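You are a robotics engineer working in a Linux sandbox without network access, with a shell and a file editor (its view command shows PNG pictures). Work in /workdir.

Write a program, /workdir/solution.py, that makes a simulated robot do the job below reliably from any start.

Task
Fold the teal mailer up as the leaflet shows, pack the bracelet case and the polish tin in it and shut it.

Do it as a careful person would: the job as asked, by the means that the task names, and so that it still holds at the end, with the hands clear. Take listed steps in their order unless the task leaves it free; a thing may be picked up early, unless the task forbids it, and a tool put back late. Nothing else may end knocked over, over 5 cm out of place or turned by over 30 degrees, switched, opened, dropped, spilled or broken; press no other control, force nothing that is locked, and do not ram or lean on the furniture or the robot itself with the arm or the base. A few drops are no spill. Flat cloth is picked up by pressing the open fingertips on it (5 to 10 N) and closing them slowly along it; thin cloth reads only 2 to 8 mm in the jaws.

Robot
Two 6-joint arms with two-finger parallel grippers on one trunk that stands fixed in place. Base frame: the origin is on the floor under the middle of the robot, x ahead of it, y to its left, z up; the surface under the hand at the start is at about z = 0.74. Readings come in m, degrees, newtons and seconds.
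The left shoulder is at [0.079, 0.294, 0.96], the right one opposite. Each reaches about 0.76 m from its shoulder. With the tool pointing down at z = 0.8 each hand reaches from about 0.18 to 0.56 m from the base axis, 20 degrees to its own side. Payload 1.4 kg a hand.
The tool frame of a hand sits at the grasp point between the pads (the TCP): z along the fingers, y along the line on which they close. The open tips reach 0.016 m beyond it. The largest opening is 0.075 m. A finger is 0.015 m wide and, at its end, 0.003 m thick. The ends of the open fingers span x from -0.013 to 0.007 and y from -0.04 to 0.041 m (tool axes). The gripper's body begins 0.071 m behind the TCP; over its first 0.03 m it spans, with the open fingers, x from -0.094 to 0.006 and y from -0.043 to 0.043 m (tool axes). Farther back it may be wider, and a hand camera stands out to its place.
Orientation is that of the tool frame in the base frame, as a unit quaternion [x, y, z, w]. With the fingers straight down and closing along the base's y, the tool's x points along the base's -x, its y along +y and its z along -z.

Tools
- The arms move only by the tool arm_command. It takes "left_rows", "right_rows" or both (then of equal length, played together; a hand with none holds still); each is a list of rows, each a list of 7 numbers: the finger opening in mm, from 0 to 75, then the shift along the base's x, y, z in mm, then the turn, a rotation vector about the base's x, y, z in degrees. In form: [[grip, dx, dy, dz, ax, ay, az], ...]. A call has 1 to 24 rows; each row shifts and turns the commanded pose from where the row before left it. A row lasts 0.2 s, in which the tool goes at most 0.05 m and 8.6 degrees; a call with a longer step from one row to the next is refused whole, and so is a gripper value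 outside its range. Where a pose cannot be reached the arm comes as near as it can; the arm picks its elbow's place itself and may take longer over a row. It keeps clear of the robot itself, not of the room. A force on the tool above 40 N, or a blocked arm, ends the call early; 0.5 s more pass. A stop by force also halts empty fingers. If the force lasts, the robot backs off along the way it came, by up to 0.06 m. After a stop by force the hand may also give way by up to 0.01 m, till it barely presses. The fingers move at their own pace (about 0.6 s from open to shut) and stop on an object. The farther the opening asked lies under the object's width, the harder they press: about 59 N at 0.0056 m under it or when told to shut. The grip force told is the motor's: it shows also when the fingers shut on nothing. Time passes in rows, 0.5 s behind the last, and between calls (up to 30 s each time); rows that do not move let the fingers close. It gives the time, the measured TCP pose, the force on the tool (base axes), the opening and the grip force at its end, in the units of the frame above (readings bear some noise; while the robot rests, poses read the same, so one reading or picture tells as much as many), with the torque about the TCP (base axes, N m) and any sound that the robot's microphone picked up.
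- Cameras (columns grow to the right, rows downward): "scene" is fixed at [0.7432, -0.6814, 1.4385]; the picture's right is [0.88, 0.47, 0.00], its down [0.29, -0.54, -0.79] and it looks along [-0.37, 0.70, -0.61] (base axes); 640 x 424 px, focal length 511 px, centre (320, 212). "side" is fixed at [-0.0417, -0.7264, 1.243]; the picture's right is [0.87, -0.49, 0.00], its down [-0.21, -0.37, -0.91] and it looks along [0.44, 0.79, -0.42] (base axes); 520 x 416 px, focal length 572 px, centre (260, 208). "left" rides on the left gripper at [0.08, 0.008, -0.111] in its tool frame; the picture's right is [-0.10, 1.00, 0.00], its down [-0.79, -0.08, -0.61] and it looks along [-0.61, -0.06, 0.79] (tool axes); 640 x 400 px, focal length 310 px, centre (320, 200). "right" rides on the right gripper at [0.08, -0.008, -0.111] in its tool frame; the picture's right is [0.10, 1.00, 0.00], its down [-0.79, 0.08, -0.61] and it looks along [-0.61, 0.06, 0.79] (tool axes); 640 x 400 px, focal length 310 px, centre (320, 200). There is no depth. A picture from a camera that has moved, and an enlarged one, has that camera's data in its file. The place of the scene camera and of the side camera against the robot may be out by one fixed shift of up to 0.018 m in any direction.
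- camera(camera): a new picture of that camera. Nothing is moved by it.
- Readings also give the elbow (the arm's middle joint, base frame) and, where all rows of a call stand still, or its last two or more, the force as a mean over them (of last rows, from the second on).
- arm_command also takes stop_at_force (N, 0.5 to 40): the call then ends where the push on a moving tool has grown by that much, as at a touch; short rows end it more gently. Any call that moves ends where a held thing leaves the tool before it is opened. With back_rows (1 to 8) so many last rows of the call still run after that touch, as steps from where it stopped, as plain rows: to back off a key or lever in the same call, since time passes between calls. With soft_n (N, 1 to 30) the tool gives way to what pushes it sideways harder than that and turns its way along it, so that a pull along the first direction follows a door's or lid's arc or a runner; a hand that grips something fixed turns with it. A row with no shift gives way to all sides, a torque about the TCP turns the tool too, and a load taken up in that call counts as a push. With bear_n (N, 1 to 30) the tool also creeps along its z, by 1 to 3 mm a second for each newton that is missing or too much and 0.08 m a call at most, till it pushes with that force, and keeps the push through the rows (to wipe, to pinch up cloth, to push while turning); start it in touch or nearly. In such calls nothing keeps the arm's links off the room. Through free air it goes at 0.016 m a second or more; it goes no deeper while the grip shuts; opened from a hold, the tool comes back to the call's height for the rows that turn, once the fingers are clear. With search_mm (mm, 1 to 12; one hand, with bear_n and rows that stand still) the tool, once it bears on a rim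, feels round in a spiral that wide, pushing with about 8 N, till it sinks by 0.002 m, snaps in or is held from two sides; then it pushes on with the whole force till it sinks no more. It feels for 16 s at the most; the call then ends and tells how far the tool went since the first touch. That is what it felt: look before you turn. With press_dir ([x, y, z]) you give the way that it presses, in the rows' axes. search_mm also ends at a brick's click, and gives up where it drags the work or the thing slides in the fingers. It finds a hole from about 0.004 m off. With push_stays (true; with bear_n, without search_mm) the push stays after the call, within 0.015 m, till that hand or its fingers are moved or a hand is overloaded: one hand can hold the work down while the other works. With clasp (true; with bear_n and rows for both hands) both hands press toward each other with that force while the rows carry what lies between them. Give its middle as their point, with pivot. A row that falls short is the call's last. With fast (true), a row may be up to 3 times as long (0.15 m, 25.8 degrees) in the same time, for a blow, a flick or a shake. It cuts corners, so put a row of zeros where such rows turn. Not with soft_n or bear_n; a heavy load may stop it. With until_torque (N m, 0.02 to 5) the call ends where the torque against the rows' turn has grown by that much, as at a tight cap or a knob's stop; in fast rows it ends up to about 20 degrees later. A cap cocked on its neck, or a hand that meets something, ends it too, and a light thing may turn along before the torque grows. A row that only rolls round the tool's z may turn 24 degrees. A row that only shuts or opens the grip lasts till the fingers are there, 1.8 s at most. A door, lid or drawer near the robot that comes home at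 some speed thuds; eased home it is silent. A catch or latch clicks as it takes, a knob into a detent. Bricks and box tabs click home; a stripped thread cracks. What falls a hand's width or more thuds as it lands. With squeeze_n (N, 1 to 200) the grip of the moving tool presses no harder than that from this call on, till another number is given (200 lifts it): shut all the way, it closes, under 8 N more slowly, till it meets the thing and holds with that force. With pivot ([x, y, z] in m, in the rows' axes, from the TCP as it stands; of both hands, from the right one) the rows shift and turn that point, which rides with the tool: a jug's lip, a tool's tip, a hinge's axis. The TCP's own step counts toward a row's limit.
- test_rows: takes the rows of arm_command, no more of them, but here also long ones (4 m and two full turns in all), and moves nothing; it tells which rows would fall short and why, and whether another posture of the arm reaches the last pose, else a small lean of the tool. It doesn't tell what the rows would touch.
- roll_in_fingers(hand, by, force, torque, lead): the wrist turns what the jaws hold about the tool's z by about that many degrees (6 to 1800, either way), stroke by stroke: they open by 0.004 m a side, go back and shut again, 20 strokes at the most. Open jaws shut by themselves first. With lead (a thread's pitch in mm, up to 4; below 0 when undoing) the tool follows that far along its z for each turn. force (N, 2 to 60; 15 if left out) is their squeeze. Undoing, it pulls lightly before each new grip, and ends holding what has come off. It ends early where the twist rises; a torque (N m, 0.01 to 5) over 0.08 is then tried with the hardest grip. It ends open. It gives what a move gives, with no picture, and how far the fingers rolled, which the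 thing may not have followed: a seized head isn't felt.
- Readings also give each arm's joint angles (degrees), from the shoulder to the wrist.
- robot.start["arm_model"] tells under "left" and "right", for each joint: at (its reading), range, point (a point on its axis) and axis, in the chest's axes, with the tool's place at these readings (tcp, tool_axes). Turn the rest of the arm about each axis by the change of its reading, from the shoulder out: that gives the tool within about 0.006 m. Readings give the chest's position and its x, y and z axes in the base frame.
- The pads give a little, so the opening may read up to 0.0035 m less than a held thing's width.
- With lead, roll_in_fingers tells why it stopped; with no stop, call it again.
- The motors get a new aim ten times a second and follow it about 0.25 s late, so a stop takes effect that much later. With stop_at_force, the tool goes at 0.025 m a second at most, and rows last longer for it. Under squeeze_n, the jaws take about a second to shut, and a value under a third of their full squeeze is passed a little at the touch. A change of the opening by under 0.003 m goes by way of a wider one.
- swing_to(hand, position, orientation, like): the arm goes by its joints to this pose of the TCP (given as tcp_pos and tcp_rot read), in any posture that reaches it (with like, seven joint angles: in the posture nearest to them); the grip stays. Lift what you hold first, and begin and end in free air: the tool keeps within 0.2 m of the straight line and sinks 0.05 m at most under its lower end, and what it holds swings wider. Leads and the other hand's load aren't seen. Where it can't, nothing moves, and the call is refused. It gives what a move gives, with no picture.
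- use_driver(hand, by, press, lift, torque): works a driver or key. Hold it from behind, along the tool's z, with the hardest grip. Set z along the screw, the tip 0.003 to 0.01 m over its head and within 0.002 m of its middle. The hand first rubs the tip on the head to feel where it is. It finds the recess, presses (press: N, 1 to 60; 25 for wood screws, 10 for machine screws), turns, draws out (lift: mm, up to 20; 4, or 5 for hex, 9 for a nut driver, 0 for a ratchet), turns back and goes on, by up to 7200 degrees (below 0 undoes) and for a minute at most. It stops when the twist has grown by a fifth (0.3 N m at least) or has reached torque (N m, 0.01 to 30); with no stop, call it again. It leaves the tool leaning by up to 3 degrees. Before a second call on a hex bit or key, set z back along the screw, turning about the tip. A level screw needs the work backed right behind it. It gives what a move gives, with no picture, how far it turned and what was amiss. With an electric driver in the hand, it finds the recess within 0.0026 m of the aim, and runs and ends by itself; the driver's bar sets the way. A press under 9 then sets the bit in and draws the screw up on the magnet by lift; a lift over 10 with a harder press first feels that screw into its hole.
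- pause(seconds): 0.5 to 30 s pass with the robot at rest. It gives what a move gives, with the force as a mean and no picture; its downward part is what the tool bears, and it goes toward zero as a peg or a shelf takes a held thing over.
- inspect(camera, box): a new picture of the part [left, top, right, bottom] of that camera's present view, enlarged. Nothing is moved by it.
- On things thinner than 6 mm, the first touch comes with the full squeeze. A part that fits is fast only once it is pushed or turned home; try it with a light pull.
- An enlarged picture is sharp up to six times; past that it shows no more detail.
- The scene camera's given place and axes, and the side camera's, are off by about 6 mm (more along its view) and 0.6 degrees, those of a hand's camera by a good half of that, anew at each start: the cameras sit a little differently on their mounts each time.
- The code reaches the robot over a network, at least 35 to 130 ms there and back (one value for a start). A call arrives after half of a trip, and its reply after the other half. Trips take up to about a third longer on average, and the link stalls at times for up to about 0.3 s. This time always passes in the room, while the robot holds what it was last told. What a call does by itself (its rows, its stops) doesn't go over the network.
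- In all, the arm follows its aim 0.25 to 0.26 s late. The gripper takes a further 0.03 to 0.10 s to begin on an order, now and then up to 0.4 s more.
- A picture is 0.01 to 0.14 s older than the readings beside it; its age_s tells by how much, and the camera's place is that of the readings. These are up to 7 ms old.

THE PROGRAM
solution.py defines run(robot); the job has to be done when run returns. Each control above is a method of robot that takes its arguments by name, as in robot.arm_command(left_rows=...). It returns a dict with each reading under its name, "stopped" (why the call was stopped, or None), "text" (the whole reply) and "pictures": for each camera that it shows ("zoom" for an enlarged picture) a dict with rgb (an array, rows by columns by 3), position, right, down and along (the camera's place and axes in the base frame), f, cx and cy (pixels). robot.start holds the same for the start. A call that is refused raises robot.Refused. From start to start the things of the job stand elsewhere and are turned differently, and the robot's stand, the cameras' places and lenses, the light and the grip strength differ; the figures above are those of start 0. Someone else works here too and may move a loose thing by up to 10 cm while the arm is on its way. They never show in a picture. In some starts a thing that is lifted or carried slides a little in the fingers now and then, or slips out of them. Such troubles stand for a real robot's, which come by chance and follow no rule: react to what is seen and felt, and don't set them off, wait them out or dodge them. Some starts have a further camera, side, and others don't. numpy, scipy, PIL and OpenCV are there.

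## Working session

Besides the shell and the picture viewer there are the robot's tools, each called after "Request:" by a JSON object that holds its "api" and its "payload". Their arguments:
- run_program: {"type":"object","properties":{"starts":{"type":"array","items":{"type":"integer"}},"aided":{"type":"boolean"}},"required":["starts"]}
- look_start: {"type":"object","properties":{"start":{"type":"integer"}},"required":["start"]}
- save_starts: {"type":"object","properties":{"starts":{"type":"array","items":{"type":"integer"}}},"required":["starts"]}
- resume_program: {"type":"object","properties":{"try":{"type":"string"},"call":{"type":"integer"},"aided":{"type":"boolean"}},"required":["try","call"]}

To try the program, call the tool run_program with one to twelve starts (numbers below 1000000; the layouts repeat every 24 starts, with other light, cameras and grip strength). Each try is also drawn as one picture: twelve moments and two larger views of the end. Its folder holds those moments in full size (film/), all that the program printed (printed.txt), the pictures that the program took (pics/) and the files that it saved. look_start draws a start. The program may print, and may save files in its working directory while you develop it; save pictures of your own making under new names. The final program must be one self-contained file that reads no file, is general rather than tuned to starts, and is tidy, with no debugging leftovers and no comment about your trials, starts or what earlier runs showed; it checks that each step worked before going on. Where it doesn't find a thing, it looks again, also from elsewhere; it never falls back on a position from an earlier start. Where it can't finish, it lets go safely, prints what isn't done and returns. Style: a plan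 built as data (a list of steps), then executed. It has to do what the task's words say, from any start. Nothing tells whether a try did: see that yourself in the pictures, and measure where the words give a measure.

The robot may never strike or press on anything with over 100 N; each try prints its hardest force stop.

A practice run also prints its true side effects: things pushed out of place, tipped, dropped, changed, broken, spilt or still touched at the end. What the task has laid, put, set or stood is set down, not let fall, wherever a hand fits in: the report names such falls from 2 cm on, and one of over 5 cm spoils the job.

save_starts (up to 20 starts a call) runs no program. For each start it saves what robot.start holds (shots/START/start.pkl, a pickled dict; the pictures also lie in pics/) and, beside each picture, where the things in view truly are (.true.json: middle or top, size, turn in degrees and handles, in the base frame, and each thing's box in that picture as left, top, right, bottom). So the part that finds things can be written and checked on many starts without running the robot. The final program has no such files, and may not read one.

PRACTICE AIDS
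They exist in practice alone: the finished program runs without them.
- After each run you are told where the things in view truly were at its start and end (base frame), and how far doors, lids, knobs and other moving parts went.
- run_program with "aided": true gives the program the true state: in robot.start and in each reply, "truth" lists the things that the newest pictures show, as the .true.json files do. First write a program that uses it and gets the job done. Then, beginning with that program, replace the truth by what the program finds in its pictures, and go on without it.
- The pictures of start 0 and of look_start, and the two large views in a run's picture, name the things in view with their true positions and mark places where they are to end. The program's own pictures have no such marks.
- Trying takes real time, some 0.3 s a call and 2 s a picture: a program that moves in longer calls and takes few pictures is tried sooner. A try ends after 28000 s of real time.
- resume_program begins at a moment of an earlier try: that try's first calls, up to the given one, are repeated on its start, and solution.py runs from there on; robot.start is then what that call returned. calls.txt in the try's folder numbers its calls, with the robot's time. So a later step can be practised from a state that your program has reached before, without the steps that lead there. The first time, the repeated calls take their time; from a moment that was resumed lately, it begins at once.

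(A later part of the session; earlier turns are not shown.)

```bash
cd /workdir; cat src/e_ops.py
```

```text
# ---------------------------------------------------------------- moves in the mailer's frame

def way(pose, grip, force=None, contact=None):
    """A waypoint: tool pose, opening, and the force that the tool should bear at a point."""
    return pose, grip, force, TIP if contact is None else apply(inv(pose), contact)


def raised(point, height):
    return way(frame(p=Z * height) @ point[0], point[1])


def outward(name):
    """Level direction from a crease to the free end of its panel, in the flat blank."""
    return np.cross(Z, PANELS[name][2])


class Hands:
    """Moving and looking."""

    def __init__(self, robot):
        self.link = Link(robot)
        self.state = Tracker(self.link)
        self.fixed = {name: View(picture) for name, picture in robot.start['pictures'].items() if name not in self.link.arms}
        self.front = self.back = None

    def move(self, ways, **options):
        place, mirror = self.state.place(), self.state.mirror
        self.link.follow({arm: [(self.state.command(arm, place @ pose @ mirror, None if force is None else place[:3, :3] @ force,
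                                                    apply(mirror, contact)), grip) for pose, grip, force, contact in points]
                          for arm, points in ways.items()}, **options)

    def shift(self, arm, by=(0, 0, 0), grip=None, rows=2, **options):
        by = self.state.place()[:3, :3] @ by
        self.link.follow({arm: [(frame(p=by * (i + 1) / rows) @ arm.command, arm.grip if grip is None else grip)
                                for i in range(rows)]}, **options)

    def wait(self, seconds):
        self.link.call('pause', seconds=seconds)

    def pose(self, arm):
        return inv(self.state.place()) @ self.state.tool(arm) @ self.state.mirror

    def miss(self, arm, point):
        return apply(point[0], TIP) - apply(self.pose(arm), TIP)

    def settle(self, arm, point, times=1, limit=14):
        """Make up for what the soft joints fall short of a waypoint."""
        total = np.zeros(3)
        for _ in range(times):
            miss = self.miss(arm, point)
            if np.linalg.norm(miss) < 1.5:
                break
            wanted = (total + miss) * min(1, limit / np.linalg.norm(total + miss))
            self.shift(arm, wanted - total)
            total = wanted

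    def rise(self, arm, height=100, grip=None):
        pose = self.pose(arm)
        self.move({arm: [way(frame(p=Z * max(0, height - apply(pose, TIP)[2])) @ pose, arm.grip if grip is None else grip)]})

    def park(self, *arms):
        self.move({arm: [way(hand((50, 290 if arm is self.back else -290, 170), -N), arm.grip)] for arm in arms})

    def picture(self, camera):
        """A picture of the mailer; a fixed camera's is enlarged."""
        if camera in self.link.arms:
            return self.link.picture(camera)
        view = self.fixed[camera]
        frames = CARD.frames(self.state.place(), self.state['creases'])[CARD.panel]
        pixels = view.project(np.einsum('nij,nj->ni', frames[:, :3, :3], CARD.points) + frames[:, :3, 3])
        low, high = np.maximum(pixels.min(0) - 25, 0), np.minimum(pixels.max(0) + 25, view.size)
        return self.link.picture(camera, [*low, *high] if (high - low).min() > 40 else None)

    def look(self, arm):
        return self.state.update(self.picture(arm.name), arm.name)

    def survey(self):
        return any(self.state.update(self.picture(camera), camera) for camera in self.fixed)

    def measure(self, arm, name, guess, most=130):
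        """Find the angle of a crease that has just been worked on, with as many pictures as it takes."""
        self.state.expect(name, guess, 99)
        angles, scores = np.arange(0, most, 2.5), 0
        for camera in (arm.name, *self.fixed, self.other(arm).name):
            view = self.picture(camera)
            if self.state.update(view, camera):
                scores = scores + self.state.scan(view, camera, name, angles)
                best = angles[scores.argmax()]
                self.peek_scan(name, best, scores.max() - scores[abs(angles - best) > 8].max())
                if scores.max() - scores[abs(angles - best) > 8].max() > 6:
                    break
        self.state.expect(name, angles[np.argmax(scores)] if np.any(scores) else guess, 3)
        return self.state[name]

    def other(self, arm):
        return self.front if arm is self.back else self.back

    def disturb(self, shift=4):
        self.state.loosen('place', [shift / 3, shift, shift])

    def approach(self, arm, point, height, **options):
        """Go to above a waypoint and look from there."""
        self.move({arm: [raised(point, height)]}, **options)
        self.look(arm)


class Folder(Hands):
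    """The ways to bend the card."""

    def pin(self, arm, at, away, bulk=-N, tilt=25, force=11, height=80):
        """Press on the card with shut fingers, the hand leaning away."""
        point = way(hand((*at, 0), bulk, lean(-away, tilt)), 0)
        self.move({arm: [raised(point, height), raised(point, 8)]}, squeeze_n=200)
        self.settle(arm, raised(point, 8))
        self.move({arm: [point, way(point[0], 0, Z * force)]}, step=12)

    def drag(self, x, y, spots=(180, -105)):
        """Slide the blank under two fingertips till it lies square to the table with its middle here."""
        arms = {arm: hand((0, v, -16), -N, lean(-np.sign(v) * V, 20)) for arm, v in zip((self.back, self.front), spots)}
        self.move({arm: [raised(way(pose, 0), h) for h in (105, 24)] for arm, pose in arms.items()})
        self.move({arm: [way(pose, 0)] for arm, pose in arms.items()}, step=12)
        start, goal = self.state['place'], np.array([0, x, y])
        count = int(np.linalg.norm((goal - start) * [2.5, 1, 1]) / 12) + 1
        moves = [inv(self.state.place()) @ self.state.place(start + (goal - start) * (i + 1) / count) for i in range(count)]
        self.move({arm: [way(M @ pose, 0) for M in moves] for arm, pose in arms.items()})
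        self.state.expect('place', goal, [2.5, 7, 7])
        for _ in range(2):
            turn = self.state.place()[:3, :3]
            self.link.follow({arm: [(frame(p=turn @ (self.miss(arm, way(pose, 0)) * [1, 1, 0])) @ arm.command, 0)]
                              for arm, pose in arms.items()}, step=6)
        self.move({arm: [raised(way(pose, 0), 21)] for arm, pose in arms.items()}, step=12)
        self.move({arm: [raised(way(pose, 0), 116)] for arm, pose in arms.items()})
        self.survey()

    def pinch(self, arm, name, hinge, length, bulk, roll=26, tilt=-9):
        """Hold the card down with one finger, squeeze the panel's rim with the other and roll the hand to lift it."""
        out, angle = outward(name), self.state[name]
        span = length * cosd(angle) + 4
        opening = min(75, span + 13)
        spot = np.array(hinge, float) + out * (span - opening)

        def at(height, turn, width, grip, force=None):
            return way(hand(spot + Z * height, bulk, lean(out, turn), -out, width), grip, force, spot + Z * height)
        self.approach(arm, at(0, tilt, opening, opening), 45, squeeze_n=200)
        self.move({arm: [at(9, tilt, opening, opening)]})
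        spot = spot + self.miss(arm, at(9, tilt, opening, opening)) * [1, 1, 0]
        self.move({arm: [at(0, tilt, opening, opening), at(0, tilt, opening, opening, Z * 15)]}, step=15)
        self.shift(arm, grip=length - 1, rows=3, squeeze_n=11)
        turns = np.r_[tilt + 1:2:1.5, 2:roll + 1:2.5]
        self.move({arm: [at(0, t, arm.width, length - 1, Z * 15 + out * 4 * min(1, (t - tilt) / 6)) for t in turns]})
        if arm.width > length + 1:
            self.wait(3)
        self.move({arm: [at(0, roll, 75, 75), at(45, roll, 75, 75)]}, squeeze_n=200, step=15)
        self.disturb()
        self.measure(arm, name, angle + 9, 60)

    def crease(self, arm, name, hinge, length, bulk, peak, pitch=0, press=0):
        """Lead a lifted panel over with the pad of one open finger, far enough for it to spring back upright."""
        out, hinge, radius = outward(name), np.array(hinge, float), length - 14

        def at(angle, bite=8):
            if angle <= 90:
                spot = out * (length * cosd(angle) + HALF_CARD - bite * np.clip((80 - angle) / 30, 0, 1))
                spot = spot + Z * max(5, length * sind(angle) - 14)
            else:
                spot = out * (radius * cosd(angle) + HALF_CARD) + Z * (radius * sind(angle) + HALF_CARD)
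            return way(hand(hinge + spot, bulk, lean(bulk, pitch), out, 75), 75)
        angle = self.state[name]
        self.approach(arm, at(angle, -7), 45)
        angle = self.state[name]
        self.move({arm: [at(angle, -7)] + [at(a) for a in steps(angle, peak, 9)]})
        self.settle(arm, at(peak), 2)
        if press:
            self.move({arm: [way(*at(peak)[:2], Z * press)]}, step=10)
        self.wait(6)
        self.peek('peak', arm)
        self.move({arm: [at(a, 0) for a in np.linspace(peak, 0.577 * peak - 14, 8)]})
        self.rise(arm)
        self.disturb()
        self.measure(arm, name, 0.55 * peak - 4)

    def grasp_wall(self, arm, name, v, bulk, pitch=0):
        """Shut the fingers on a side wall; returns the tool's pose there."""
        out = outward(name)

        def at(grip, angle=None):
            angle = self.state[name] if angle is None else angle
            return way(hand((86 + 40 * cosd(angle)) * out + v * V + 28 * Z, bulk, lean(bulk, pitch)), grip)
        self.approach(arm, at(40), 60, squeeze_n=200)
        self.move({arm: [at(40)]})
        self.settle(arm, at(40))
        self.shift(arm, grip=0, rows=1, squeeze_n=40)
        self.shift(arm, rows=2)
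        if not 0.2 < arm.width < 5:
            raise Trouble(f'the fingers did not take the {name}')
        return at(0, 90)[0]

    def hoist(self, arm, wall, pose, bends):
        """Lift the tray by its gripped wall while the first panel named stays on the table; the creases bend by so much."""
        name, angles = next(iter(bends)), self.state['creases']
        change = np.array([bends.get(crease, 0) for crease in CREASES])
        lying, held = (list(PANELS).index(n) for n in (name, wall))

        def wall_frame(part):
            frames = CARD.frames(np.eye(4), angles + part * change)
            return inv(frames[lying]) @ frames[held]
        start = CARD.frames(np.eye(4), angles)[lying]
        points = [way(start @ wall_frame(part) @ inv(start @ wall_frame(0)) @ pose, 0) for part in np.linspace(0, 1, 11)]
        self.move({arm: points})
        self.settle(arm, points[-1])
        self.wait(4)
        self.peek('hoisted', arm, half=300)
        self.move({arm: points[::-1]})
        self.disturb(5)
        self.state.loosen(wall, 3)
        self.state.expect(name, 0.6 * bends[name] - 6, 99)

    def let_go(self, arm):
        self.shift(arm, grip=40, rows=3, squeeze_n=200)
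        self.rise(arm, 90)
        self.disturb(6)
        for name in ('near side', 'far side'):
            self.state.loosen(name, 4)
        self.look(arm)

    def ear(self, arm, name, peak=152):
        """Push an ear round with a fingertip near the table, the hand leaning outward."""
        out, along = outward(PANELS[name][0]), outward(name)

        def at(angle, height=6, clear=0, opening=32, push=0):
            roll, yaw = np.interp(angle, [60, 110], [7, 0]), np.interp(angle, [0, 60], [30 if out[0] > 0 else 10, 35])
            (ear, face), (line, normal) = ((along * cosd(a) - out * sind(a), out * cosd(a) + along * sind(a)) for a in (angle, yaw))
            spot = 86 * out + 62.2 * along + Z * height + ear * np.interp(angle, [30, 110], [55, 45])
            spot = spot + face * (1 + clear + np.interp(angle - yaw, [0, 60, 120], [0, 8, 7]))
            return way(hand(spot, -line, lean(-line, 32) - normal * sind(roll), normal, opening), opening, face * push)
        self.approach(arm, at(0, 6, 26, 55), 75)
        self.move({arm: [at(0, 6, 24, 55)]})
        self.settle(arm, at(0, 6, 24, 55))
        self.move({arm: [at(a, push=np.interp(a, [0, 10, 80, 130], [0, 5, 4, 1])) for a in np.linspace(0, peak, 16)]})
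        self.settle(arm, at(peak))
        self.wait(6)
        self.peek('peak', arm)
        rest = 0.577 * peak - 10
        self.move({arm: [at(a) for a in np.linspace(peak, rest, 8)] + [at(rest, 80)]})
        self.disturb()
        self.state.loosen(PANELS[name][0], 5)
        self.measure(arm, name, 82)

    def roll_in(self, arm, holder):
        """Sweep the front wall up, roll the inner wall over the ears and pinch the two together."""
        def at(wall, curl, reach=45):
            up, top, inner = (lean(-V, 90 + a) for a in (wall, wall + 0.7 * curl, wall + curl))
            spot = 57 * up + 4.7 * top + reach * inner + 3 * lean(-V, wall + curl)
            roll = np.interp(wall + curl, [150, 190, 235], [38, 30, 0])
            gap = np.interp(curl, [80, 120], [6, 2]) - spot @ lean(-V, wall)
            opening = np.clip(gap / sind(wall + roll), 0, 75) * np.clip((curl - 25) / 25, 0, 1)
            return way(hand(spot - 64.5 * V, -N, lean(V, roll), V, opening), opening, Z * np.interp(curl, [60, 110], [0, 3]))

        def through(*stages):
            return [at(*(np.array(a) + part * np.subtract(b, a))) for a, b in zip(stages, stages[1:]) for part in np.linspace(0, 1, 6)]

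        def under(clear):
            angle = self.state['front wall']
            v = -64.5 - 118 * cosd(angle) + (118 * sind(angle) - 10) * 0.58 - 4 - clear
            return way(hand((0, v, 10), -N, lean(V, 38)), 0)
        self.approach(arm, under(42), 70, squeeze_n=200)
        self.move({arm: [under(42)]})
        self.settle(arm, under(42))
        self.move({arm: [under(0)]}, step=20)
        self.peek('under', arm)
        self.move({arm: [at(40, 12)]}, step=15)
        path=[(40,12),(88,20),(86,55),(84,85),(62,50),(80,72),(84,92),None,(84,92),(86,118),(87,142)]
        for a,b in zip(path,path[1:]):
            if b is None: self.rise(holder, 110); self.park(holder)
            elif a: self.move({arm: through(a,b)}); self.peek('c%d_%d'%b, arm); log('   miss',self.miss(arm,at(*b)))
        self.move({arm: [way(hand((0, -66, z), -N, -Z, -V, w), w, Z * 3) for z, w in ((18, 38), (9, 40))]}); self.peek('slid', arm)
        self.move({arm: [way(hand((0, -65.5, 9), -N, lean(V, 0), -V, w), w) for w in (34, 28, 22, 16, 10, 5, 0, 0)]})
        self.peek('shut', arm); log('sq',arm.squeeze)
        self.shift(arm, grip=60, rows=4); self.peek('open', arm)
        self.rise(arm, 90)
        self.peek('done', arm)

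    def sweep(self, arm, name, hinge, length, bulk, away, hold, aslant=0, peak=176):
        """Put a finger under a panel of the raised lid, have the lid pressed down, and lead the panel over."""
        out, hinge, holder = outward(name), np.array(hinge, float), self.other(arm)
        across = 1 - abs(out @ away)

        def at(angle, back=0, clear=0, push=0):
            panel, face = out * cosd(angle) + Z * sind(angle), out * sind(angle) - Z * cosd(angle)
            spot = hinge + panel * (length - 14) + face * (HALF_CARD + clear) + out * (2.5 + 3.5 * across) * sind(angle) + away * back
            along = lean(-away, 34) - N * sind(aslant * np.interp(angle, [50, 130], [1, 0.3]))
            return way(hand(spot + Z * max(0, 5 - spot[2]), bulk, along), 0, face * push)
        outside = at(0, 30 + 12 * across)
        self.approach(arm, outside, 75, squeeze_n=200)
        self.move({arm: [outside]})
        self.settle(arm, outside)
        self.move({arm: [at(0, 5 + 7 * across), at(15, 5 * across)]}, step=20)
        self.peek('under', arm)
        self.rise(holder, 85)
        self.pin(holder, hold, -V, tilt=30, force=9, height=85)
        self.peek('pressed', arm)
        self.move({arm: [at(a, push=np.interp(a, [20, 50, 150, 176], [0, 3, 3, 5])) for a in np.linspace(15, peak, 16)]})
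        self.settle(arm, at(peak))
        self.wait(6)
        self.peek('peak', arm)
        self.move({arm: [at(a, clear=np.interp(a, [85, 150], [8, 0])) for a in np.linspace(peak, 0.58 * peak - 17, 7)]})
        self.rise(arm)

    def raise_lid(self, arm):
        """Lead the back wall up against the ears with a fingertip behind the lid."""
        def at(wall, lid, back=0, push=0):
            face = lean(V, wall + lid)
            spot = 64.5 * V + 57 * lean(V, 90 + wall) + 104 * lean(V, 90 + wall + lid) + face * (1 + 2.5 * sind(wall + lid)) + V * back
            return way(hand(spot + Z * max(0, 5 - spot[2]), -N, lean(-V, 34) - N * sind(8)), 0, face * push)
        self.approach(arm, at(0, 0, 45), 110, squeeze_n=200)
        self.move({arm: [at(0, 0, 45)]})
        self.settle(arm, at(0, 0, 45))
        self.move({arm: [at(0, 0, 5)]}, step=20)
        self.move({arm: [at(a, a / 9, push=1.5) for a in np.linspace(8, 90, 10)] + [at(90, 24, push=2)]}, step=25)
        self.wait(6)
        self.peek('up', arm, half=260, cam='side')
        self.move({arm: [at(90, 10)] + [at(a, 8) for a in (75, 60, 45)] + [at(45, 8, 35), raised(at(45, 8, 35), 70)]})
        self.state.expect('back wall', 48, 5)
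        self.state.expect('lid', 7, 4)

    def shut(self, arm, holder):
        """Lead the lid over with its front fold between the open fingertips, while the other hand stops the tray."""
        def at(angle, clear=0, push=2):
            wall = min(90, angle - np.interp(angle, [55, 75], [self.state['lid'], 20]))
            ridge = 64.5 * V + 57 * lean(V, 90 + wall) + 123 * lean(V, 90 + angle) + lean(V, angle)
            roll = np.interp(angle, [100, 150], [34, 10])
            along, skew = lean(-V, roll), np.clip(128.5 - roll - angle, -38.5, 38.5)
            spot = ridge - lean(V, 90 + angle) * 30 * cosd(38.5 + skew) / sind(77) - along * clear + V * clear / 3
            force = push * (lean(V, angle) * 0.7 - along * np.interp(angle, [110, 135], [0, 1]))
            return way(hand(spot, -N, along - N * sind(8), V, 30), 30, force)
        stop = way(hand((0, -68.5, 30), -N, lean(V, 25)), 0)
        self.approach(holder, way(frame(p=-V * 12) @ stop[0], 0), 60, squeeze_n=200)
        self.move({holder: [way(frame(p=-V * 12) @ stop[0], 0), stop]}, step=15)
        self.settle(holder, stop)
        self.approach(arm, at(self.state['back wall'] + self.state['lid'], 15, 0), 30, squeeze_n=200)
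        start = self.state['back wall'] + self.state['lid']
        self.move({arm: [at(start, 15, 0), at(start, 0, 0)]}, step=15)
        self.peek('start', arm, half=200, cam='side')
        stages = [start, 80, 100, 120, 138, 150, 160, 170, 180]
        for first, last in zip(stages, stages[1:]):
            self.move({arm: [at(a) for a in steps(first, last, 7)[1:]]}, step=25)
            self.peek('a%d' % last, at=(0, 30, 80), half=200, cam='side' if last < 125 else 'scene')
            log('   ', self.miss(arm, at(last)), arm.force)
            if np.linalg.norm(self.miss(arm, at(last))) > 28:
                return
            if last == 138:
                self.move({holder: [way(frame(p=p) @ stop[0], 0) for p in ((0, -20, 0), (0, -120, 60))]}, step=20)
                self.peek('left', at=(0, 30, 80), half=200)
        self.move({arm: [at(180, push=6)]})
        self.wait(8)
        self.peek('pressed', at=(0, 0, 60), half=160)
        self.rise(arm, 170)
        self.peek('free', at=(0, 0, 60), half=160)

    def calibrate(self):
        best = self.state.find_blank(self.fixed['scene'], 'scene')
        self.state.mirror[1, 1] = best[1]
        self.state.expect('place', best[2:], [2, 20, 20])
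        self.back, self.front = (self.link.arms[name] for name in ('right', 'left')[::best[1]])
        self.survey()
        for arm in (self.front, self.back):
            self.state.find_lens(arm)
            self.look(arm)
        for n, v, height, yaw, pitch in ((60, 170, 190, 0, 0), (40, 150, 130, 55, 20), (20, 170, 110, 80, -5)):
            self.move({arm: [way(hand((n, s * v + 40, height), bulk, lean(bulk, pitch)), 0)]
                       for arm, s in ((self.back, 1), (self.front, -1))
                       for bulk in [self.level(-N * cosd(yaw) - s * V * sind(yaw))]})
            for arm in (self.front, self.back):
                self.look(arm)

    def level(self, direction):
        """A direction in the frame that the mailer would have if it lay square to the table."""
        return self.state.place()[:3, :3].T @ self.state.place([0, 0, 0])[:3, :3] @ direction
```

```bash
cd /workdir; cat src/a_geom.py src/b_robot.py; cat exp/lib.py exp/b.py
```

```text
"""Fold the teal mailer, pack the bracelet case and the polish tin, and shut it.

Lengths are in mm and angles in degrees. The mailer's own frame lies in the middle of its floor:
N points to the side nearer the robot, V towards the lid and Z up.
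"""
import cv2
import numpy as np
from scipy.optimize import least_squares
from scipy.spatial.transform import Rotation

N, V, Z = np.eye(3)
TABLE = 740.0
HALF_CARD = 0.8
TIP = np.array([0.0, 0.0, 16.0])


# ---------------------------------------------------------------- geometry

def sind(a):
    return np.sin(np.radians(a))


def cosd(a):
    return np.cos(np.radians(a))


def unit(v):
    v = np.asarray(v, float)
    return v / (np.linalg.norm(v, axis=-1, keepdims=True) + 1e-12)


def rot(vector):
    return cv2.Rodrigues(np.radians(np.asarray(vector, float)))[0]


def rotvec(R):
    return np.degrees(Rotation.from_matrix(R).as_rotvec())


def frame(R=np.eye(3), p=(0, 0, 0)):
    M = np.eye(4)
    M[:3, :3], M[:3, 3] = R, p
    return M


def inv(M):
    return frame(M[:3, :3].T, -M[:3, :3].T @ M[:3, 3])


def apply(M, points):
    return np.asarray(points, float) @ M[:3, :3].T + M[:3, 3]


def about(centre, vector, shift=0):
    """The motion that turns by a rotation vector about a point and then shifts."""
    R, centre = rot(vector), np.asarray(centre, float)
    return frame(R, centre - R @ centre + shift)


def steps(first, last, size):
    return np.linspace(first, last, int(abs(last - first) / size) + 2)


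def hand(at, bulk, along=-Z, side=None, opening=0):
    """Tool pose with the fingertips at a point, pointing along a direction, the wrist's bulk towards another.

    With a side, it is the pad of the finger on that side that lies at the point.
    """
    z = unit(along)
    x = unit(np.dot(bulk, z) * z - bulk)
    R = np.array([x, np.cross(z, x), z]).T
    pad = 0 if side is None else np.sign(R[:, 1] @ side) * opening / 2
    return frame(R, np.asarray(at, float) - R @ (TIP + [0, pad, 0]))


def lean(towards, angle):
    """Direction of fingers that point down and, by an angle, towards a level direction."""
    return np.asarray(towards) * sind(angle) - Z * cosd(angle)


# ---------------------------------------------------------------- the robot

class Trouble(Exception):
    """A step could not be done."""


class Bump(Trouble):
    """A move was stopped by force."""


class Arm:
    JOINTS = [0, 1, 3, 4, 5, 6]
    STIFFNESS = np.array([70, 70, 70, 35, 10, 10.0])

    def __init__(self, name, start):
        model = start['arm_model'][name]
        chest = frame(np.array(start['chest axes']).T, np.array(start['chest position']) * 1000)
        self.name = name
        self.zero = np.array(model['at'])[self.JOINTS]
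        self.points = apply(chest, np.array(model['point'])[self.JOINTS] * 1000)
        self.axes = unit(np.array(model['axis'])[self.JOINTS] @ chest[:3, :3].T)
        self.read(start)
        self.home, self.command, self.grip = self.pose.copy(), self.pose.copy(), 75.0
        self.lens_shift = np.zeros(3)

    def read(self, reply):
        def get(key):
            return np.array(reply[f'{self.name}_{key}'])
        self.pose = frame(Rotation.from_quat(get('tcp_rot')).as_matrix(), get('tcp_pos') * 1000)
        self.joints = get('joint angles')[self.JOINTS]
        self.force, self.torque = get('wrist_force'), get('wrist_torque')
        self.width, self.squeeze = float(get('width')) * 1000, float(get('grasp_force'))

    def chain(self, joints):
        """Tool pose, joint axes and points on them at these joint angles."""
        M, axes, points = np.eye(4), [], []
        for axis, point, turn in zip(self.axes, self.points, joints - self.zero):
            axes.append(M[:3, :3] @ axis)
            points.append(apply(M, point))
            M = M @ about(point, axis * turn)
        return M @ self.home, np.array(axes), np.array(points)

    def solve(self, goal, joints):
        """Joint angles for a tool pose, and whether they reach it."""
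        for _ in range(30):
            M, axes, points = self.chain(joints)
            error = np.r_[goal[:3, 3] - M[:3, 3], 200 * cv2.Rodrigues(goal[:3, :3] @ M[:3, :3].T)[0].ravel()]
            if np.abs(error).max() < 0.05:
                break
            J = np.c_[np.cross(axes, M[:3, 3] - points), 200 * axes].T
            step = np.degrees(np.linalg.solve(J.T @ J + 25 * np.eye(6), J.T @ error))
            joints = joints + step * min(1, 25 / np.abs(step).max())
        return joints, np.abs(error).max() < 1


class Link:
    """Calls to the robot; keeps the arms' readings and commanded poses."""

    def __init__(self, robot):
        self.robot = robot
        self.arms = {name: Arm(name, robot.start) for name in ('left', 'right')}
        self.text = ''

    def call(self, control, **arguments):
        reply = getattr(self.robot, control)(**arguments)
        if 'left_tcp_pos' in reply:
            self.text = reply['text']
            for arm in self.arms.values():
                arm.read(reply)
        return reply

    def picture(self, camera, box=None):
        if box is None:
            reply = self.call('camera', camera=camera)
        else:
            reply = self.call('inspect', camera=camera, box=[int(b) for b in box])
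        return View(next(iter(reply['pictures'].values())))

    def follow(self, ways, step=35, turn=8, **options):
        """Lead each arm through its list of (commanded pose, opening)."""
        paths = {arm: self.divide(arm, way, step, turn) for arm, way in ways.items()}
        length = max(map(len, paths.values()))
        for first in range(0, length, 24):
            count = min(24, length - first)
            parts = {arm: (path + path[-1:] * length)[first:first + count] for arm, path in paths.items()}
            for _ in range(3):
                if self.play(parts, step, turn, options):
                    break
                parts = {arm: self.remainder(arm, part) for arm, part in parts.items()}

    @staticmethod
    def distance(A, B, step, turn):
        return max(np.linalg.norm(B[:3, 3] - A[:3, 3]) / step, np.linalg.norm(rotvec(B[:3, :3] @ A[:3, :3].T)) / turn)

    def divide(self, arm, way, step, turn):
        path, last, grip = [], arm.command, arm.grip
        for pose, opening in way:
            count = int(self.distance(last, pose, step, turn)) + 1
            spin, shift = rotvec(pose[:3, :3] @ last[:3, :3].T), pose[:3, 3] - last[:3, 3]
            for s in np.arange(1, count + 1) / count:
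                path.append((about(last[:3, 3], s * spin, s * shift) @ last, grip + s * (opening - grip)))
            last, grip = pose, opening
        return path

    def remainder(self, arm, part):
        return part[int(np.argmin([self.distance(arm.command, pose, 1, 0.3) for pose, _ in part])):]

    def play(self, parts, step, turn, options):
        """One call; False if it ended early without a bump."""
        rows = {}
        for arm, part in parts.items():
            if self.distance(arm.command, part[0][0], step, turn) > 1.01:
                self.follow({arm: part[:1]}, step, turn, **options)
        count = max(map(len, parts.values()))
        for arm, part in parts.items():
            poses = [arm.command] + [pose for pose, _ in part + part[-1:] * count]
            rows[arm.name + '_rows'] = [
                [float(x) for x in (np.clip(grip, 0, 75), *(B[:3, 3] - A[:3, 3]), *rotvec(B[:3, :3] @ A[:3, :3].T))]
                for A, B, (_, grip) in zip(poses, poses[1:], (part + part[-1:] * count)[:count])]
        stopped = self.call('arm_command', **rows, **options)['stopped']
        short = 'out of reach' in self.text
        for arm, part in parts.items():
            arm.command, arm.grip = part[-1]
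            if stopped or short and self.distance(arm.command, arm.pose, 12, 5) > 1:
                arm.command = arm.pose.copy()
        if stopped and 'left the tool' not in stopped:
            raise Bump(stopped)
        return not stopped
def sides(j):
    a,h=j.front,j.back; over=j.xc-143<j.edge-5
    j.park(h)
    for _ in range(6):
        if j.state['near side']>11: break
        j.pinch(a,'near side',(86,-42,0),57,V,*((26,-9) if over else (30,-2)))
    j.pin(h,(-10,95),V); j.crease(a,'near side',(86,-42,0),57,V,162,10); j.rise(h); save(j)
    j.pin(h,(-100,55),V,-V,height=100)
    p=j.grasp_wall(a,'near side',-35,V,28); j.hoist(a,'near side',p,{'far side':40,'near side':-13}); j.rise(h,60)
    j.pin(h,(-96,195),V,-V,height=60); j.hoist(a,'near side',p,{'far wing':40,'near side':-13}); j.rise(h,60)
    j.pin(h,(0,257),V,tilt=10,height=60); j.hoist(a,'near side',p,{'flap':40,'lid':-9,'back wall':-9}); j.rise(h,60)
    j.let_go(a)
    for n,arm in(('far side',a),('far wing',h),('flap',h)): j.measure(arm,n,15,50)
    save(j)
    j.pin(h,(30,95),V); j.crease(a,'far side',(-86,-42,0),57,V,162,20)
    if j.state['near side']<80: j.crease(a,'near side',(86,-42,0),57,V,162,10)
    j.rise(h); save(j)
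def ears(j):
    for which,a,h,s in(('front',j.front,j.back,1),('back',j.back,j.front,-1)):
        j.park(a); j.pin(h,(10,s*90),s*V)
        for side in('near','far'): j.ear(a,f'{side} {which} ear')
        j.rise(h,110); j.survey(); save(j)
def first(robot):
    j=begin(robot,Folder); j.edge=e=edge_of(robot); j.xc=np.clip(395,e+82,e+132) if e>=243 else 385
    j.calibrate(); j.drag(j.xc,35*j.state.mirror[1,1]); save(j); return j
def run(robot):
    j=restore(robot); a,h=j.front,j.back; cheat(j); j.state.expect('flap',103,2); j.state.expect('far wing',67,2)
    j.pin(a,(20,20),-V,tilt=35,force=7,height=110); j.disturb(8); j.survey(); j.raise_lid(h)
    j.move({a:[way(j.pose(a)@frame(p=-Z*d),0) for d in(10,140)]}); j.disturb(6); j.survey(); save(j)
    j.shut(h,a); j.wait(10); j.peek('end',at=(0,0,60)); save(j)
```

```bash
cd /workdir; cat src/c_card.py src/y_dev.py
```

```text
# ---------------------------------------------------------------- pictures and the mailer's shape

def sample(image, pixels):
    flat = pixels.reshape(-1, 2).astype(np.float32)
    grid = np.r_[flat, np.zeros((-len(flat) % 1000 or 1000, 2), np.float32)].reshape(-1, 1000, 2)
    values = cv2.remap(image, grid[..., 0], grid[..., 1], cv2.INTER_LINEAR, borderValue=0)
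    return values.reshape(-1, *image.shape[2:])[:len(flat)].reshape(pixels.shape[:-1] + image.shape[2:])


class View:
    def __init__(self, picture):
        U, _, W = np.linalg.svd(np.array([picture['right'], picture['down'], picture['along']], float).T)
        self.pose = frame(U @ W, np.array(picture['position']) * 1000)
        self.focal, self.centre = picture['f'], np.array([picture['cx'], picture['cy']]) - 0.5
        self.rgb = cv2.GaussianBlur(picture['rgb'].astype(np.float32), (0, 0), 0.7)
        self.size = np.array(self.rgb.shape[1::-1])
        red, green, blue = self.rgb.transpose(2, 0, 1)
        self.teal = (np.minimum(green, 1.1 * blue) - red) / (green + 25)

    def project(self, points):
        local = apply(inv(self.pose), points)
        return self.centre + self.focal * local[..., :2] / np.maximum(local[..., 2:], 1)

    def depth(self, points):
        return apply(inv(self.pose), points)[..., 2]

    def rays(self, pixels):
        pixels = np.asarray(pixels, float)
        local = np.concatenate([(pixels - self.centre) / self.focal, np.ones(pixels.shape[:-1] + (1,))], -1)
        return local @ self.pose[:3, :3].T

    def on_level(self, pixels, z):
        rays = self.rays(pixels)
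        return self.pose[:3, 3] + rays * (z - self.pose[2, 3]) / np.minimum(rays[..., 2:], -1e-6)

    def hide(self, hulls):
        """Mark the pixels that convex clouds of points may cover."""
        self.hidden = np.zeros(self.teal.shape, np.uint8)
        for points in hulls:
            points = points[self.depth(points) > 15]
            if len(points) > 2:
                cv2.fillConvexPoly(self.hidden, cv2.convexHull(np.int32(self.project(points).clip(-9999, 9999))), 1)
        self.hidden = cv2.dilate(self.hidden, np.ones((7, 7), np.uint8)).astype(np.float32)

    def evidence(self, pixels, normals, outer, offsets):
        """How much it looks like the rim of a teal panel at each offset along each normal (0 to 1)."""
        if not hasattr(self, 'tensor'):
            logs = np.log(self.rgb + 12)
            gx, gy = (cv2.Sobel(logs, cv2.CV_32F, *d, scale=1 / 8) for d in ((1, 0), (0, 1)))
            self.tensor = cv2.GaussianBlur(np.dstack([(gx * gx).mean(2), (gx * gy).mean(2), (gy * gy).mean(2)]), (0, 0), 0.8)
        line, step = pixels[:, None] + offsets[:, None] * normals[:, None], normals[:, None]
        xx, xy, yy = sample(self.tensor, line).transpose(2, 0, 1)
        nx, ny = normals.T[..., None]
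        across = np.maximum(xx * nx * nx + 2 * xy * nx * ny + yy * ny * ny, 0)
        strength = np.sqrt(across) * (across / (xx + yy + 1e-6)) ** 3
        inside = np.clip((sample(self.teal, line - 3.5 * step) - 0.1) / 0.08, 0, 1)
        outside = np.clip((0.18 - sample(self.teal, line + 4 * step)) / 0.08, 0, 1)
        peaks = strength * (strength >= cv2.dilate(strength, np.ones((1, 3), np.uint8)))
        return np.clip((peaks - 0.012) / 0.03, 0, 1) * inside * np.where(outer[:, None], outside, 0.8)

    def rim(self, pixels, normals):
        """Offsets along the normals at which the colour from inside has half given way."""
        offsets = np.arange(-4, 3.1, 0.25)
        colours = np.log(sample(self.rgb, pixels[:, None] + offsets[:, None] * normals[:, None]) + 12)
        change = np.linalg.norm(colours - colours[:, :3].mean(1, keepdims=True), axis=2)
        return offsets[(change > 0.5 * change.max(1, keepdims=True)).argmax(1)] - 0.125


def panels():
    """Name: (parent, point on the hinge, its axis, outline), all in the flat blank."""
    def across(half):
        return half + [(-n, v) for n, v in half[::-1]]
    table = {
        'floor': (None, None, None, across([(86, -64.5), (86, 64.5)])),
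        'front wall': ('floor', -64.5 * V, -N, across([(85, -121.7), (85, -64.5)])),
        'wall top': ('front wall', -121.7 * V, -N, across([(83.5, -126.4), (83.5, -121.7)])),
        'inner wall': ('wall top', -126.4 * V, -N, across([(81.5, -182.6), (83.4, -126.4)])),
        'back wall': ('floor', 64.5 * V, N, across([(85, 64.5), (85, 121.4)])),
        'lid': ('back wall', 121.4 * V, N, across([(82.3, 121.4), (82.3, 243.5)])),
        'flap': ('lid', 243.5 * V, N, across([(79, 243.5), (67.5, 292.5)]))}
    side = np.array([(86, -62.2), (143, -62.2), (143, 62.2), (86, 62.2)])
    ear = np.array([(87.6, 62.2), (141.6, 62.2), (141.6, 103), (131.7, 121.9), (87.6, 121.9)])
    wing = np.array([(82.3, 125.8), (93.5, 128.4), (102, 133.6), (110.7, 141.8), (118.4, 152.4), (126.8, 166.1),
                     (134, 182), (134, 218.4), (82.3, 238.9)])
    for which, s in (('near', 1), ('far', -1)):
        table[which + ' side'] = ('floor', 86 * s * N, -s * V, side * [s, 1])
        table[which + ' front ear'] = (which + ' side', -62.2 * V, -N, ear * [s, -1])
        table[which + ' back ear'] = (which + ' side', 62.2 * V, N, ear * [s, 1])
        table[which + ' wing'] = ('lid', 82.3 * s * N, -s * V, wing * [s, 1])
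    return table


PANELS = panels()
CREASES = list(PANELS)[1:]


class Card:
    """Points along the rims of the panels and of the slots, and which of them a camera can see."""

    def __init__(self):
        self.borders, lines = [], []
        for index, (_, _, _, outline) in enumerate(PANELS.values()):
            outline, border = np.array(outline, float), []
            for a, b in zip(outline, np.roll(outline, -1, 0)):
                normal = unit([b[1] - a[1], a[0] - b[0]])
                normal *= np.sign(normal @ (a - outline.mean(0)))
                border.append([*normal, -normal @ a])
                lines.append((index, a, b, normal, False))
            self.borders.append(np.array(border))
        for s in (1, -1):
            lines.append((0, np.array([33.0 * s, -59.3]), np.array([64.0 * s, -59.3]), np.array([0, -1.0]), True))
        rows = [(*(a + (b - a) * (i + 0.5) / count), 0, *normal, 0, index, line, slot)
                for line, (index, a, b, normal, slot) in enumerate(lines)
                for count in [int(np.linalg.norm(b - a) / 3.5)] if count > 1 for i in range(count)]
        rows = np.array([r for r in rows if not (r[1] < -182 and 30 < abs(r[0]) < 67)])
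        self.points, self.normals = rows[:, :3], rows[:, 3:6]
        self.panel, self.line, self.slot = rows[:, 6].astype(int), rows[:, 7].astype(int), rows[:, 8] > 0
        self.carries = np.array([[self.hangs_on(panel, crease) for panel in PANELS] for crease in CREASES])

    def hangs_on(self, panel, crease):
        return panel is not None and (panel == crease or self.hangs_on(PANELS[panel][0], crease))

    @staticmethod
    def frames(place, angles):
        frames = {'floor': place}
        for name, angle in zip(CREASES, angles):
            parent, point, axis, _ = PANELS[name]
            frames[name] = frames[parent] @ about(point, axis * angle)
        return np.array(list(frames.values()))

    def first_hit(self, frames, eye, rays):
        depths = []
        for M, border in zip(frames, self.borders):
            origin, local = apply(inv(M), eye), rays @ M[:3, :3]
            t = (np.sign(origin[2]) * HALF_CARD - origin[2]) / np.where(abs(local[:, 2]) < 1e-9, 1e-9, local[:, 2])
            spots = origin + t[:, None] * local
            depths.append(np.where((t > 0) & ((spots[:, :2] @ border[:, :2].T + border[:, 2]).max(1) < 0), t, np.inf))
        return np.min(depths, 0), np.argmin(depths, 0)

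    def rims(self, view, frames):
        """The rim points that should show as edges: index, place, pixel, normal there, and if the room lies beyond."""
        M, eye = frames[self.panel], view.pose[:3, 3]
        up = M[:, :3, 2]
        X = np.einsum('nij,nj->ni', M[:, :3, :3], self.points) + M[:, :3, 3]
        X += up * HALF_CARD * np.sign(np.sum(up * (eye - X), 1, keepdims=True))
        out = np.einsum('nij,nj->ni', M[:, :3, :3], self.normals)
        pixels, depth = view.project(X), view.depth(X)
        tangent = view.project(X + np.cross(out, up)) - pixels
        normals = unit(tangent[:, ::-1] * [1, -1])
        normals *= np.sign(np.sum((view.project(X + out) - pixels) * normals, 1, keepdims=True))
        (_, inner), (beyond, other), (farther, _) = (
            self.first_hit(frames, eye, view.rays(pixels + d * normals)) for d in (-4, 2.5, 6))
        bent = abs(np.sum(up * frames[other, :3, 2], 1)) < 0.85
        edge = np.isinf(beyond) | (beyond > depth - 5) & (bent | (beyond > depth + 12))
        edge |= self.slot & (other == 0) & (view.focal > 1.1 * depth)
        shown = (depth > 30) & ((pixels > 6) & (pixels < view.size - 7)).all(1) & (sample(view.hidden, pixels) < 0.5)
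        index = np.flatnonzero(shown & edge & (inner == self.panel))
        return index, X[index], pixels[index], normals[index], (np.isinf(beyond) & np.isinf(farther))[index]


CARD = Card()


def box(xs, ys, zs):
    return np.array([(x, y, z) for x in xs for y in ys for z in zs], float)


def gripper_hulls(width):
    hulls = [box((-94, 14), (-64, 64), (-56, -105))]
    for s in (1, -1):
        def ring(back, thick, z):
            return box((7, back), (s * (width / 2 - 1), s * (width / 2 + thick)), (z,))
        hulls += [np.r_[ring(-7, 4, 17), ring(-30, 8, -10)], np.r_[ring(-30, 8, -10), ring(-94, 26, -56)]]
    return hulls


import pickle,io,base64,time
np.set_printoptions(precision=1,suppress=True,linewidth=200)
LOG=open('log.txt','w'); CALLS=[0]; TRUTH={}; JOB=[None]; ROBOT=[None]; OVER=[True]
def log(*a):
    print(*[np.round(x,1) if isinstance(x,(np.ndarray,float)) else x for x in a],file=LOG); LOG.flush()
def short(n): return ''.join(w[0] for w in n.split()) if ' ' in n else n
class Spy:
    Refused=Exception
    def __init__(s,r): s.r=r; s.start=r.start; s.Refused=r.Refused; ROBOT[0]=s
    def __getattr__(s,name):
        def f(**k):
            r=getattr(s.r,name)(**k); CALLS[0]+=1; j=JOB[0]
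            if r.get('truth'):
                t=r['truth']; t=t['things'] if isinstance(t,dict) else t
                if r.get('pictures'): TRUTH['new']={x['name']:x for x in t}; TRUTH.update(TRUTH['new'])
            ex=[l for l in r['text'].split('\n') if not l.startswith(('time:','left_','right_','chest ','stops so far','left joints allow','right joints allow','truth'))]
            if ex and name not in('camera','inspect'): log('  [%d]'%CALLS[0],' | '.join(ex)[:230])
            if 'time' in r: TRUTH['time']=r['time']
            return r
        return f
def true_angles(j,new=True):
    nf={'right':'near','left':'far'} if j.state.mirror[1,1]>0 else {'right':'far','left':'near'}; out={}
    for n,x in (TRUTH.get('new',{}) if new else TRUTH).items():
        if n.startswith('teal mailer ') and 'now' in x:
            w=n[12:].replace('lid flap','flap').replace('lid wing','wing').split(); w[0]=nf.get(w[0],w[0]); out[' '.join(w)]=x['now']
    return out
_play=Link.play
def play(s,parts,*a):
    try: return _play(s,parts,*a)
    finally:
        j=JOB[0]
        for arm in parts: open('data.txt','a').write(repr([CALLS[0],arm.name,parts[arm][-1][0].tolist(),arm.pose.tolist(),arm.joints.tolist(),arm.force.tolist(),arm.torque.tolist(),apply(j.pose(arm),TIP).tolist(),arm.width,arm.squeeze])+'\n')
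Link.play=play
_update=Tracker.update; SEEN={}
def update(s,view,camera):
    j=JOB[0]; arm=s.link.arms.get(camera); before=j.pose(arm) if arm else None; p0=s['place']; sh=_update(s,view,camera); ta=true_angles(j); txt=[]
    for n in CREASES:
        if n in ta and (abs(ta[n]-SEEN.get(n,0))>1.5 or abs(ta[n]-s[n])>4) and s.sigma(n)<15: txt.append('%s=%.0f/%.0f~%.0f'%(short(n),ta[n],s[n],s.sigma(n))); SEEN[n]=ta[n]
    m=TRUTH.get('new',{}).get('teal mailer')
    if m:
        tr=np.array([(m['yaw']+90)%180-90,m['centre'][0]*1000,m['centre'][1]*1000]); txt.append('B%s err%s'%(tr.round(),(s['place']-tr).round()))
        if m['tilt']: txt.append('TILT %s'%m['tilt'])
    if arm: now=j.pose(arm); txt.append('d%s %.1f'%((apply(now,TIP)-apply(before,TIP)).round(),np.linalg.norm(rotvec(now[:3,:3]@before[:3,:3].T))))
    log(CALLS[0],camera,'%.2f'%sh,*txt)
    if OVER[0]:
        i,p,n,o,J=s.linearise(view,camera); im=np.uint8(view.rgb[...,::-1]).copy(); im[view.hidden>0]//=2
        for q,f in zip(p,o): cv2.circle(im,tuple(np.int32(q*8)),7,(0,0,255) if f else (0,255,255),-1,cv2.LINE_AA,3)
        cv2.imwrite('o%03d_%s.png'%(CALLS[0],camera),im[::-1,::-1] if arm else im)
    return sh
Tracker.update=update
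def peek(j,tag,arm=None,at=None,half=170,cam='scene'):
    at=(apply(j.pose(arm),TIP) if arm else np.zeros(3)) if at is None else np.array(at,float)
    cam=cam if cam in j.fixed else 'scene'; v=j.fixed[cam]; P=apply(j.state.place(),at); p=v.project(P); w=half*v.focal/v.depth(P)
    view=j.link.picture(cam,[*np.maximum(p-[w,.66*w],0),*np.minimum(p+[w,.66*w],v.size)]); cv2.imwrite('v%03d_%s.png'%(CALLS[0],tag),np.uint8(view.rgb[...,::-1]))
    ta=true_angles(j); txt=['%s=%.0f'%(short(n),x) for n,x in ta.items() if abs(x-SEEN.get(n,0))>1.5]; SEEN.update(ta); m=TRUTH.get('new',{}).get('teal mailer',{})
    log(CALLS[0],'>>',tag,*txt,'tilt %s'%m['tilt'] if m.get('tilt') else '',*(('F',(j.state.place()[:3,:3].T@arm.force).round(),'tip',apply(j.pose(arm),TIP).round(),'w',arm.width) if arm else ()))
Hands.peek=peek
Hands.peek_scan=lambda j,n,b,m:log('   scan',short(n),b,'true',true_angles(j,False).get(n),'margin',m)
def cheat(j):
    for n,x in true_angles(j,False).items(): j.state.expect(n,x,1)
def begin(robot,cls):
    j=JOB[0]=cls(Spy(robot)); return j
def save(j):
    class P(pickle.Pickler):
        def persistent_id(s,o):
            if o is ROBOT[0]: return 'robot'
            if isinstance(o,type) and globals().get(o.__name__) is o and o.__module__==Hands.__module__: return o.__name__
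            if isinstance(o,np.ndarray) and o.size>50000: return 'none'
    with open(f'state{CALLS[0]}.pkl','wb') as f: P(f).dump((j,CALLS[0],SEEN))
    log('saved',CALLS[0],'t',TRUTH.get('time'))
def restore(robot):
    spy=Spy(robot)
    class U(pickle.Unpickler):
        def persistent_load(s,p): return spy if p=='robot' else None if p=='none' else globals()[p]
    j,CALLS[0],seen=U(io.BytesIO(base64.b64decode(STATE))).load(); SEEN.update(seen); JOB[0]=j; return j
EDGE=[275,270,304,304,304,233,350,312,279,312,283,275,245,262,254,300,245,241,220,207,283,250,190,258]

def edge_of(robot):
    t=robot.start['truth']; t=t['things'] if isinstance(t,dict) else t
    c=np.array([x for x in t if x['name']=='teal mailer'][0]['centre'][:2])*1000
    L=[(433,14),(475,-143),(498,6),(488,-144),(482,81),(370,46),(503,14),(482,-27),(421,46),(504,-74),(444,77),(440,57),(465,-106),(457,171),(472,66),(464,-172),(415,28),(461,-88),(340,120),(336,-18),(469,75),(383,-30),(390,-61),(421,-35)]
    return EDGE[int(np.linalg.norm(L-c,axis=1).argmin())]

_scan=Tracker.scan
def scan(s,view,camera,name,angles):
    j=JOB[0]; r=j.link.robot; j.link.robot=None
    keep={k:getattr(view,k) for k in('pose','given','focal','centre','size')}
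    pickle.dump((dict(x=s.x,P=s.P,pivot=s.pivot,mirror=s.mirror),{n:a.__dict__ for n,a in s.link.arms.items()},keep,cv2.imencode('.png',np.uint8(view.rgb+.5))[1],camera,name,true_angles(j,False)),open('scan%03d.pkl'%CALLS[0],'wb'))
    j.link.robot=r; return _scan(s,view,camera,name,angles)
Tracker.scan=scan
def resync(j,robot,call):
    CALLS[0]=call
    for a in j.link.arms.values(): a.read(robot.start); a.command=a.pose.copy(); a.grip=a.width
```

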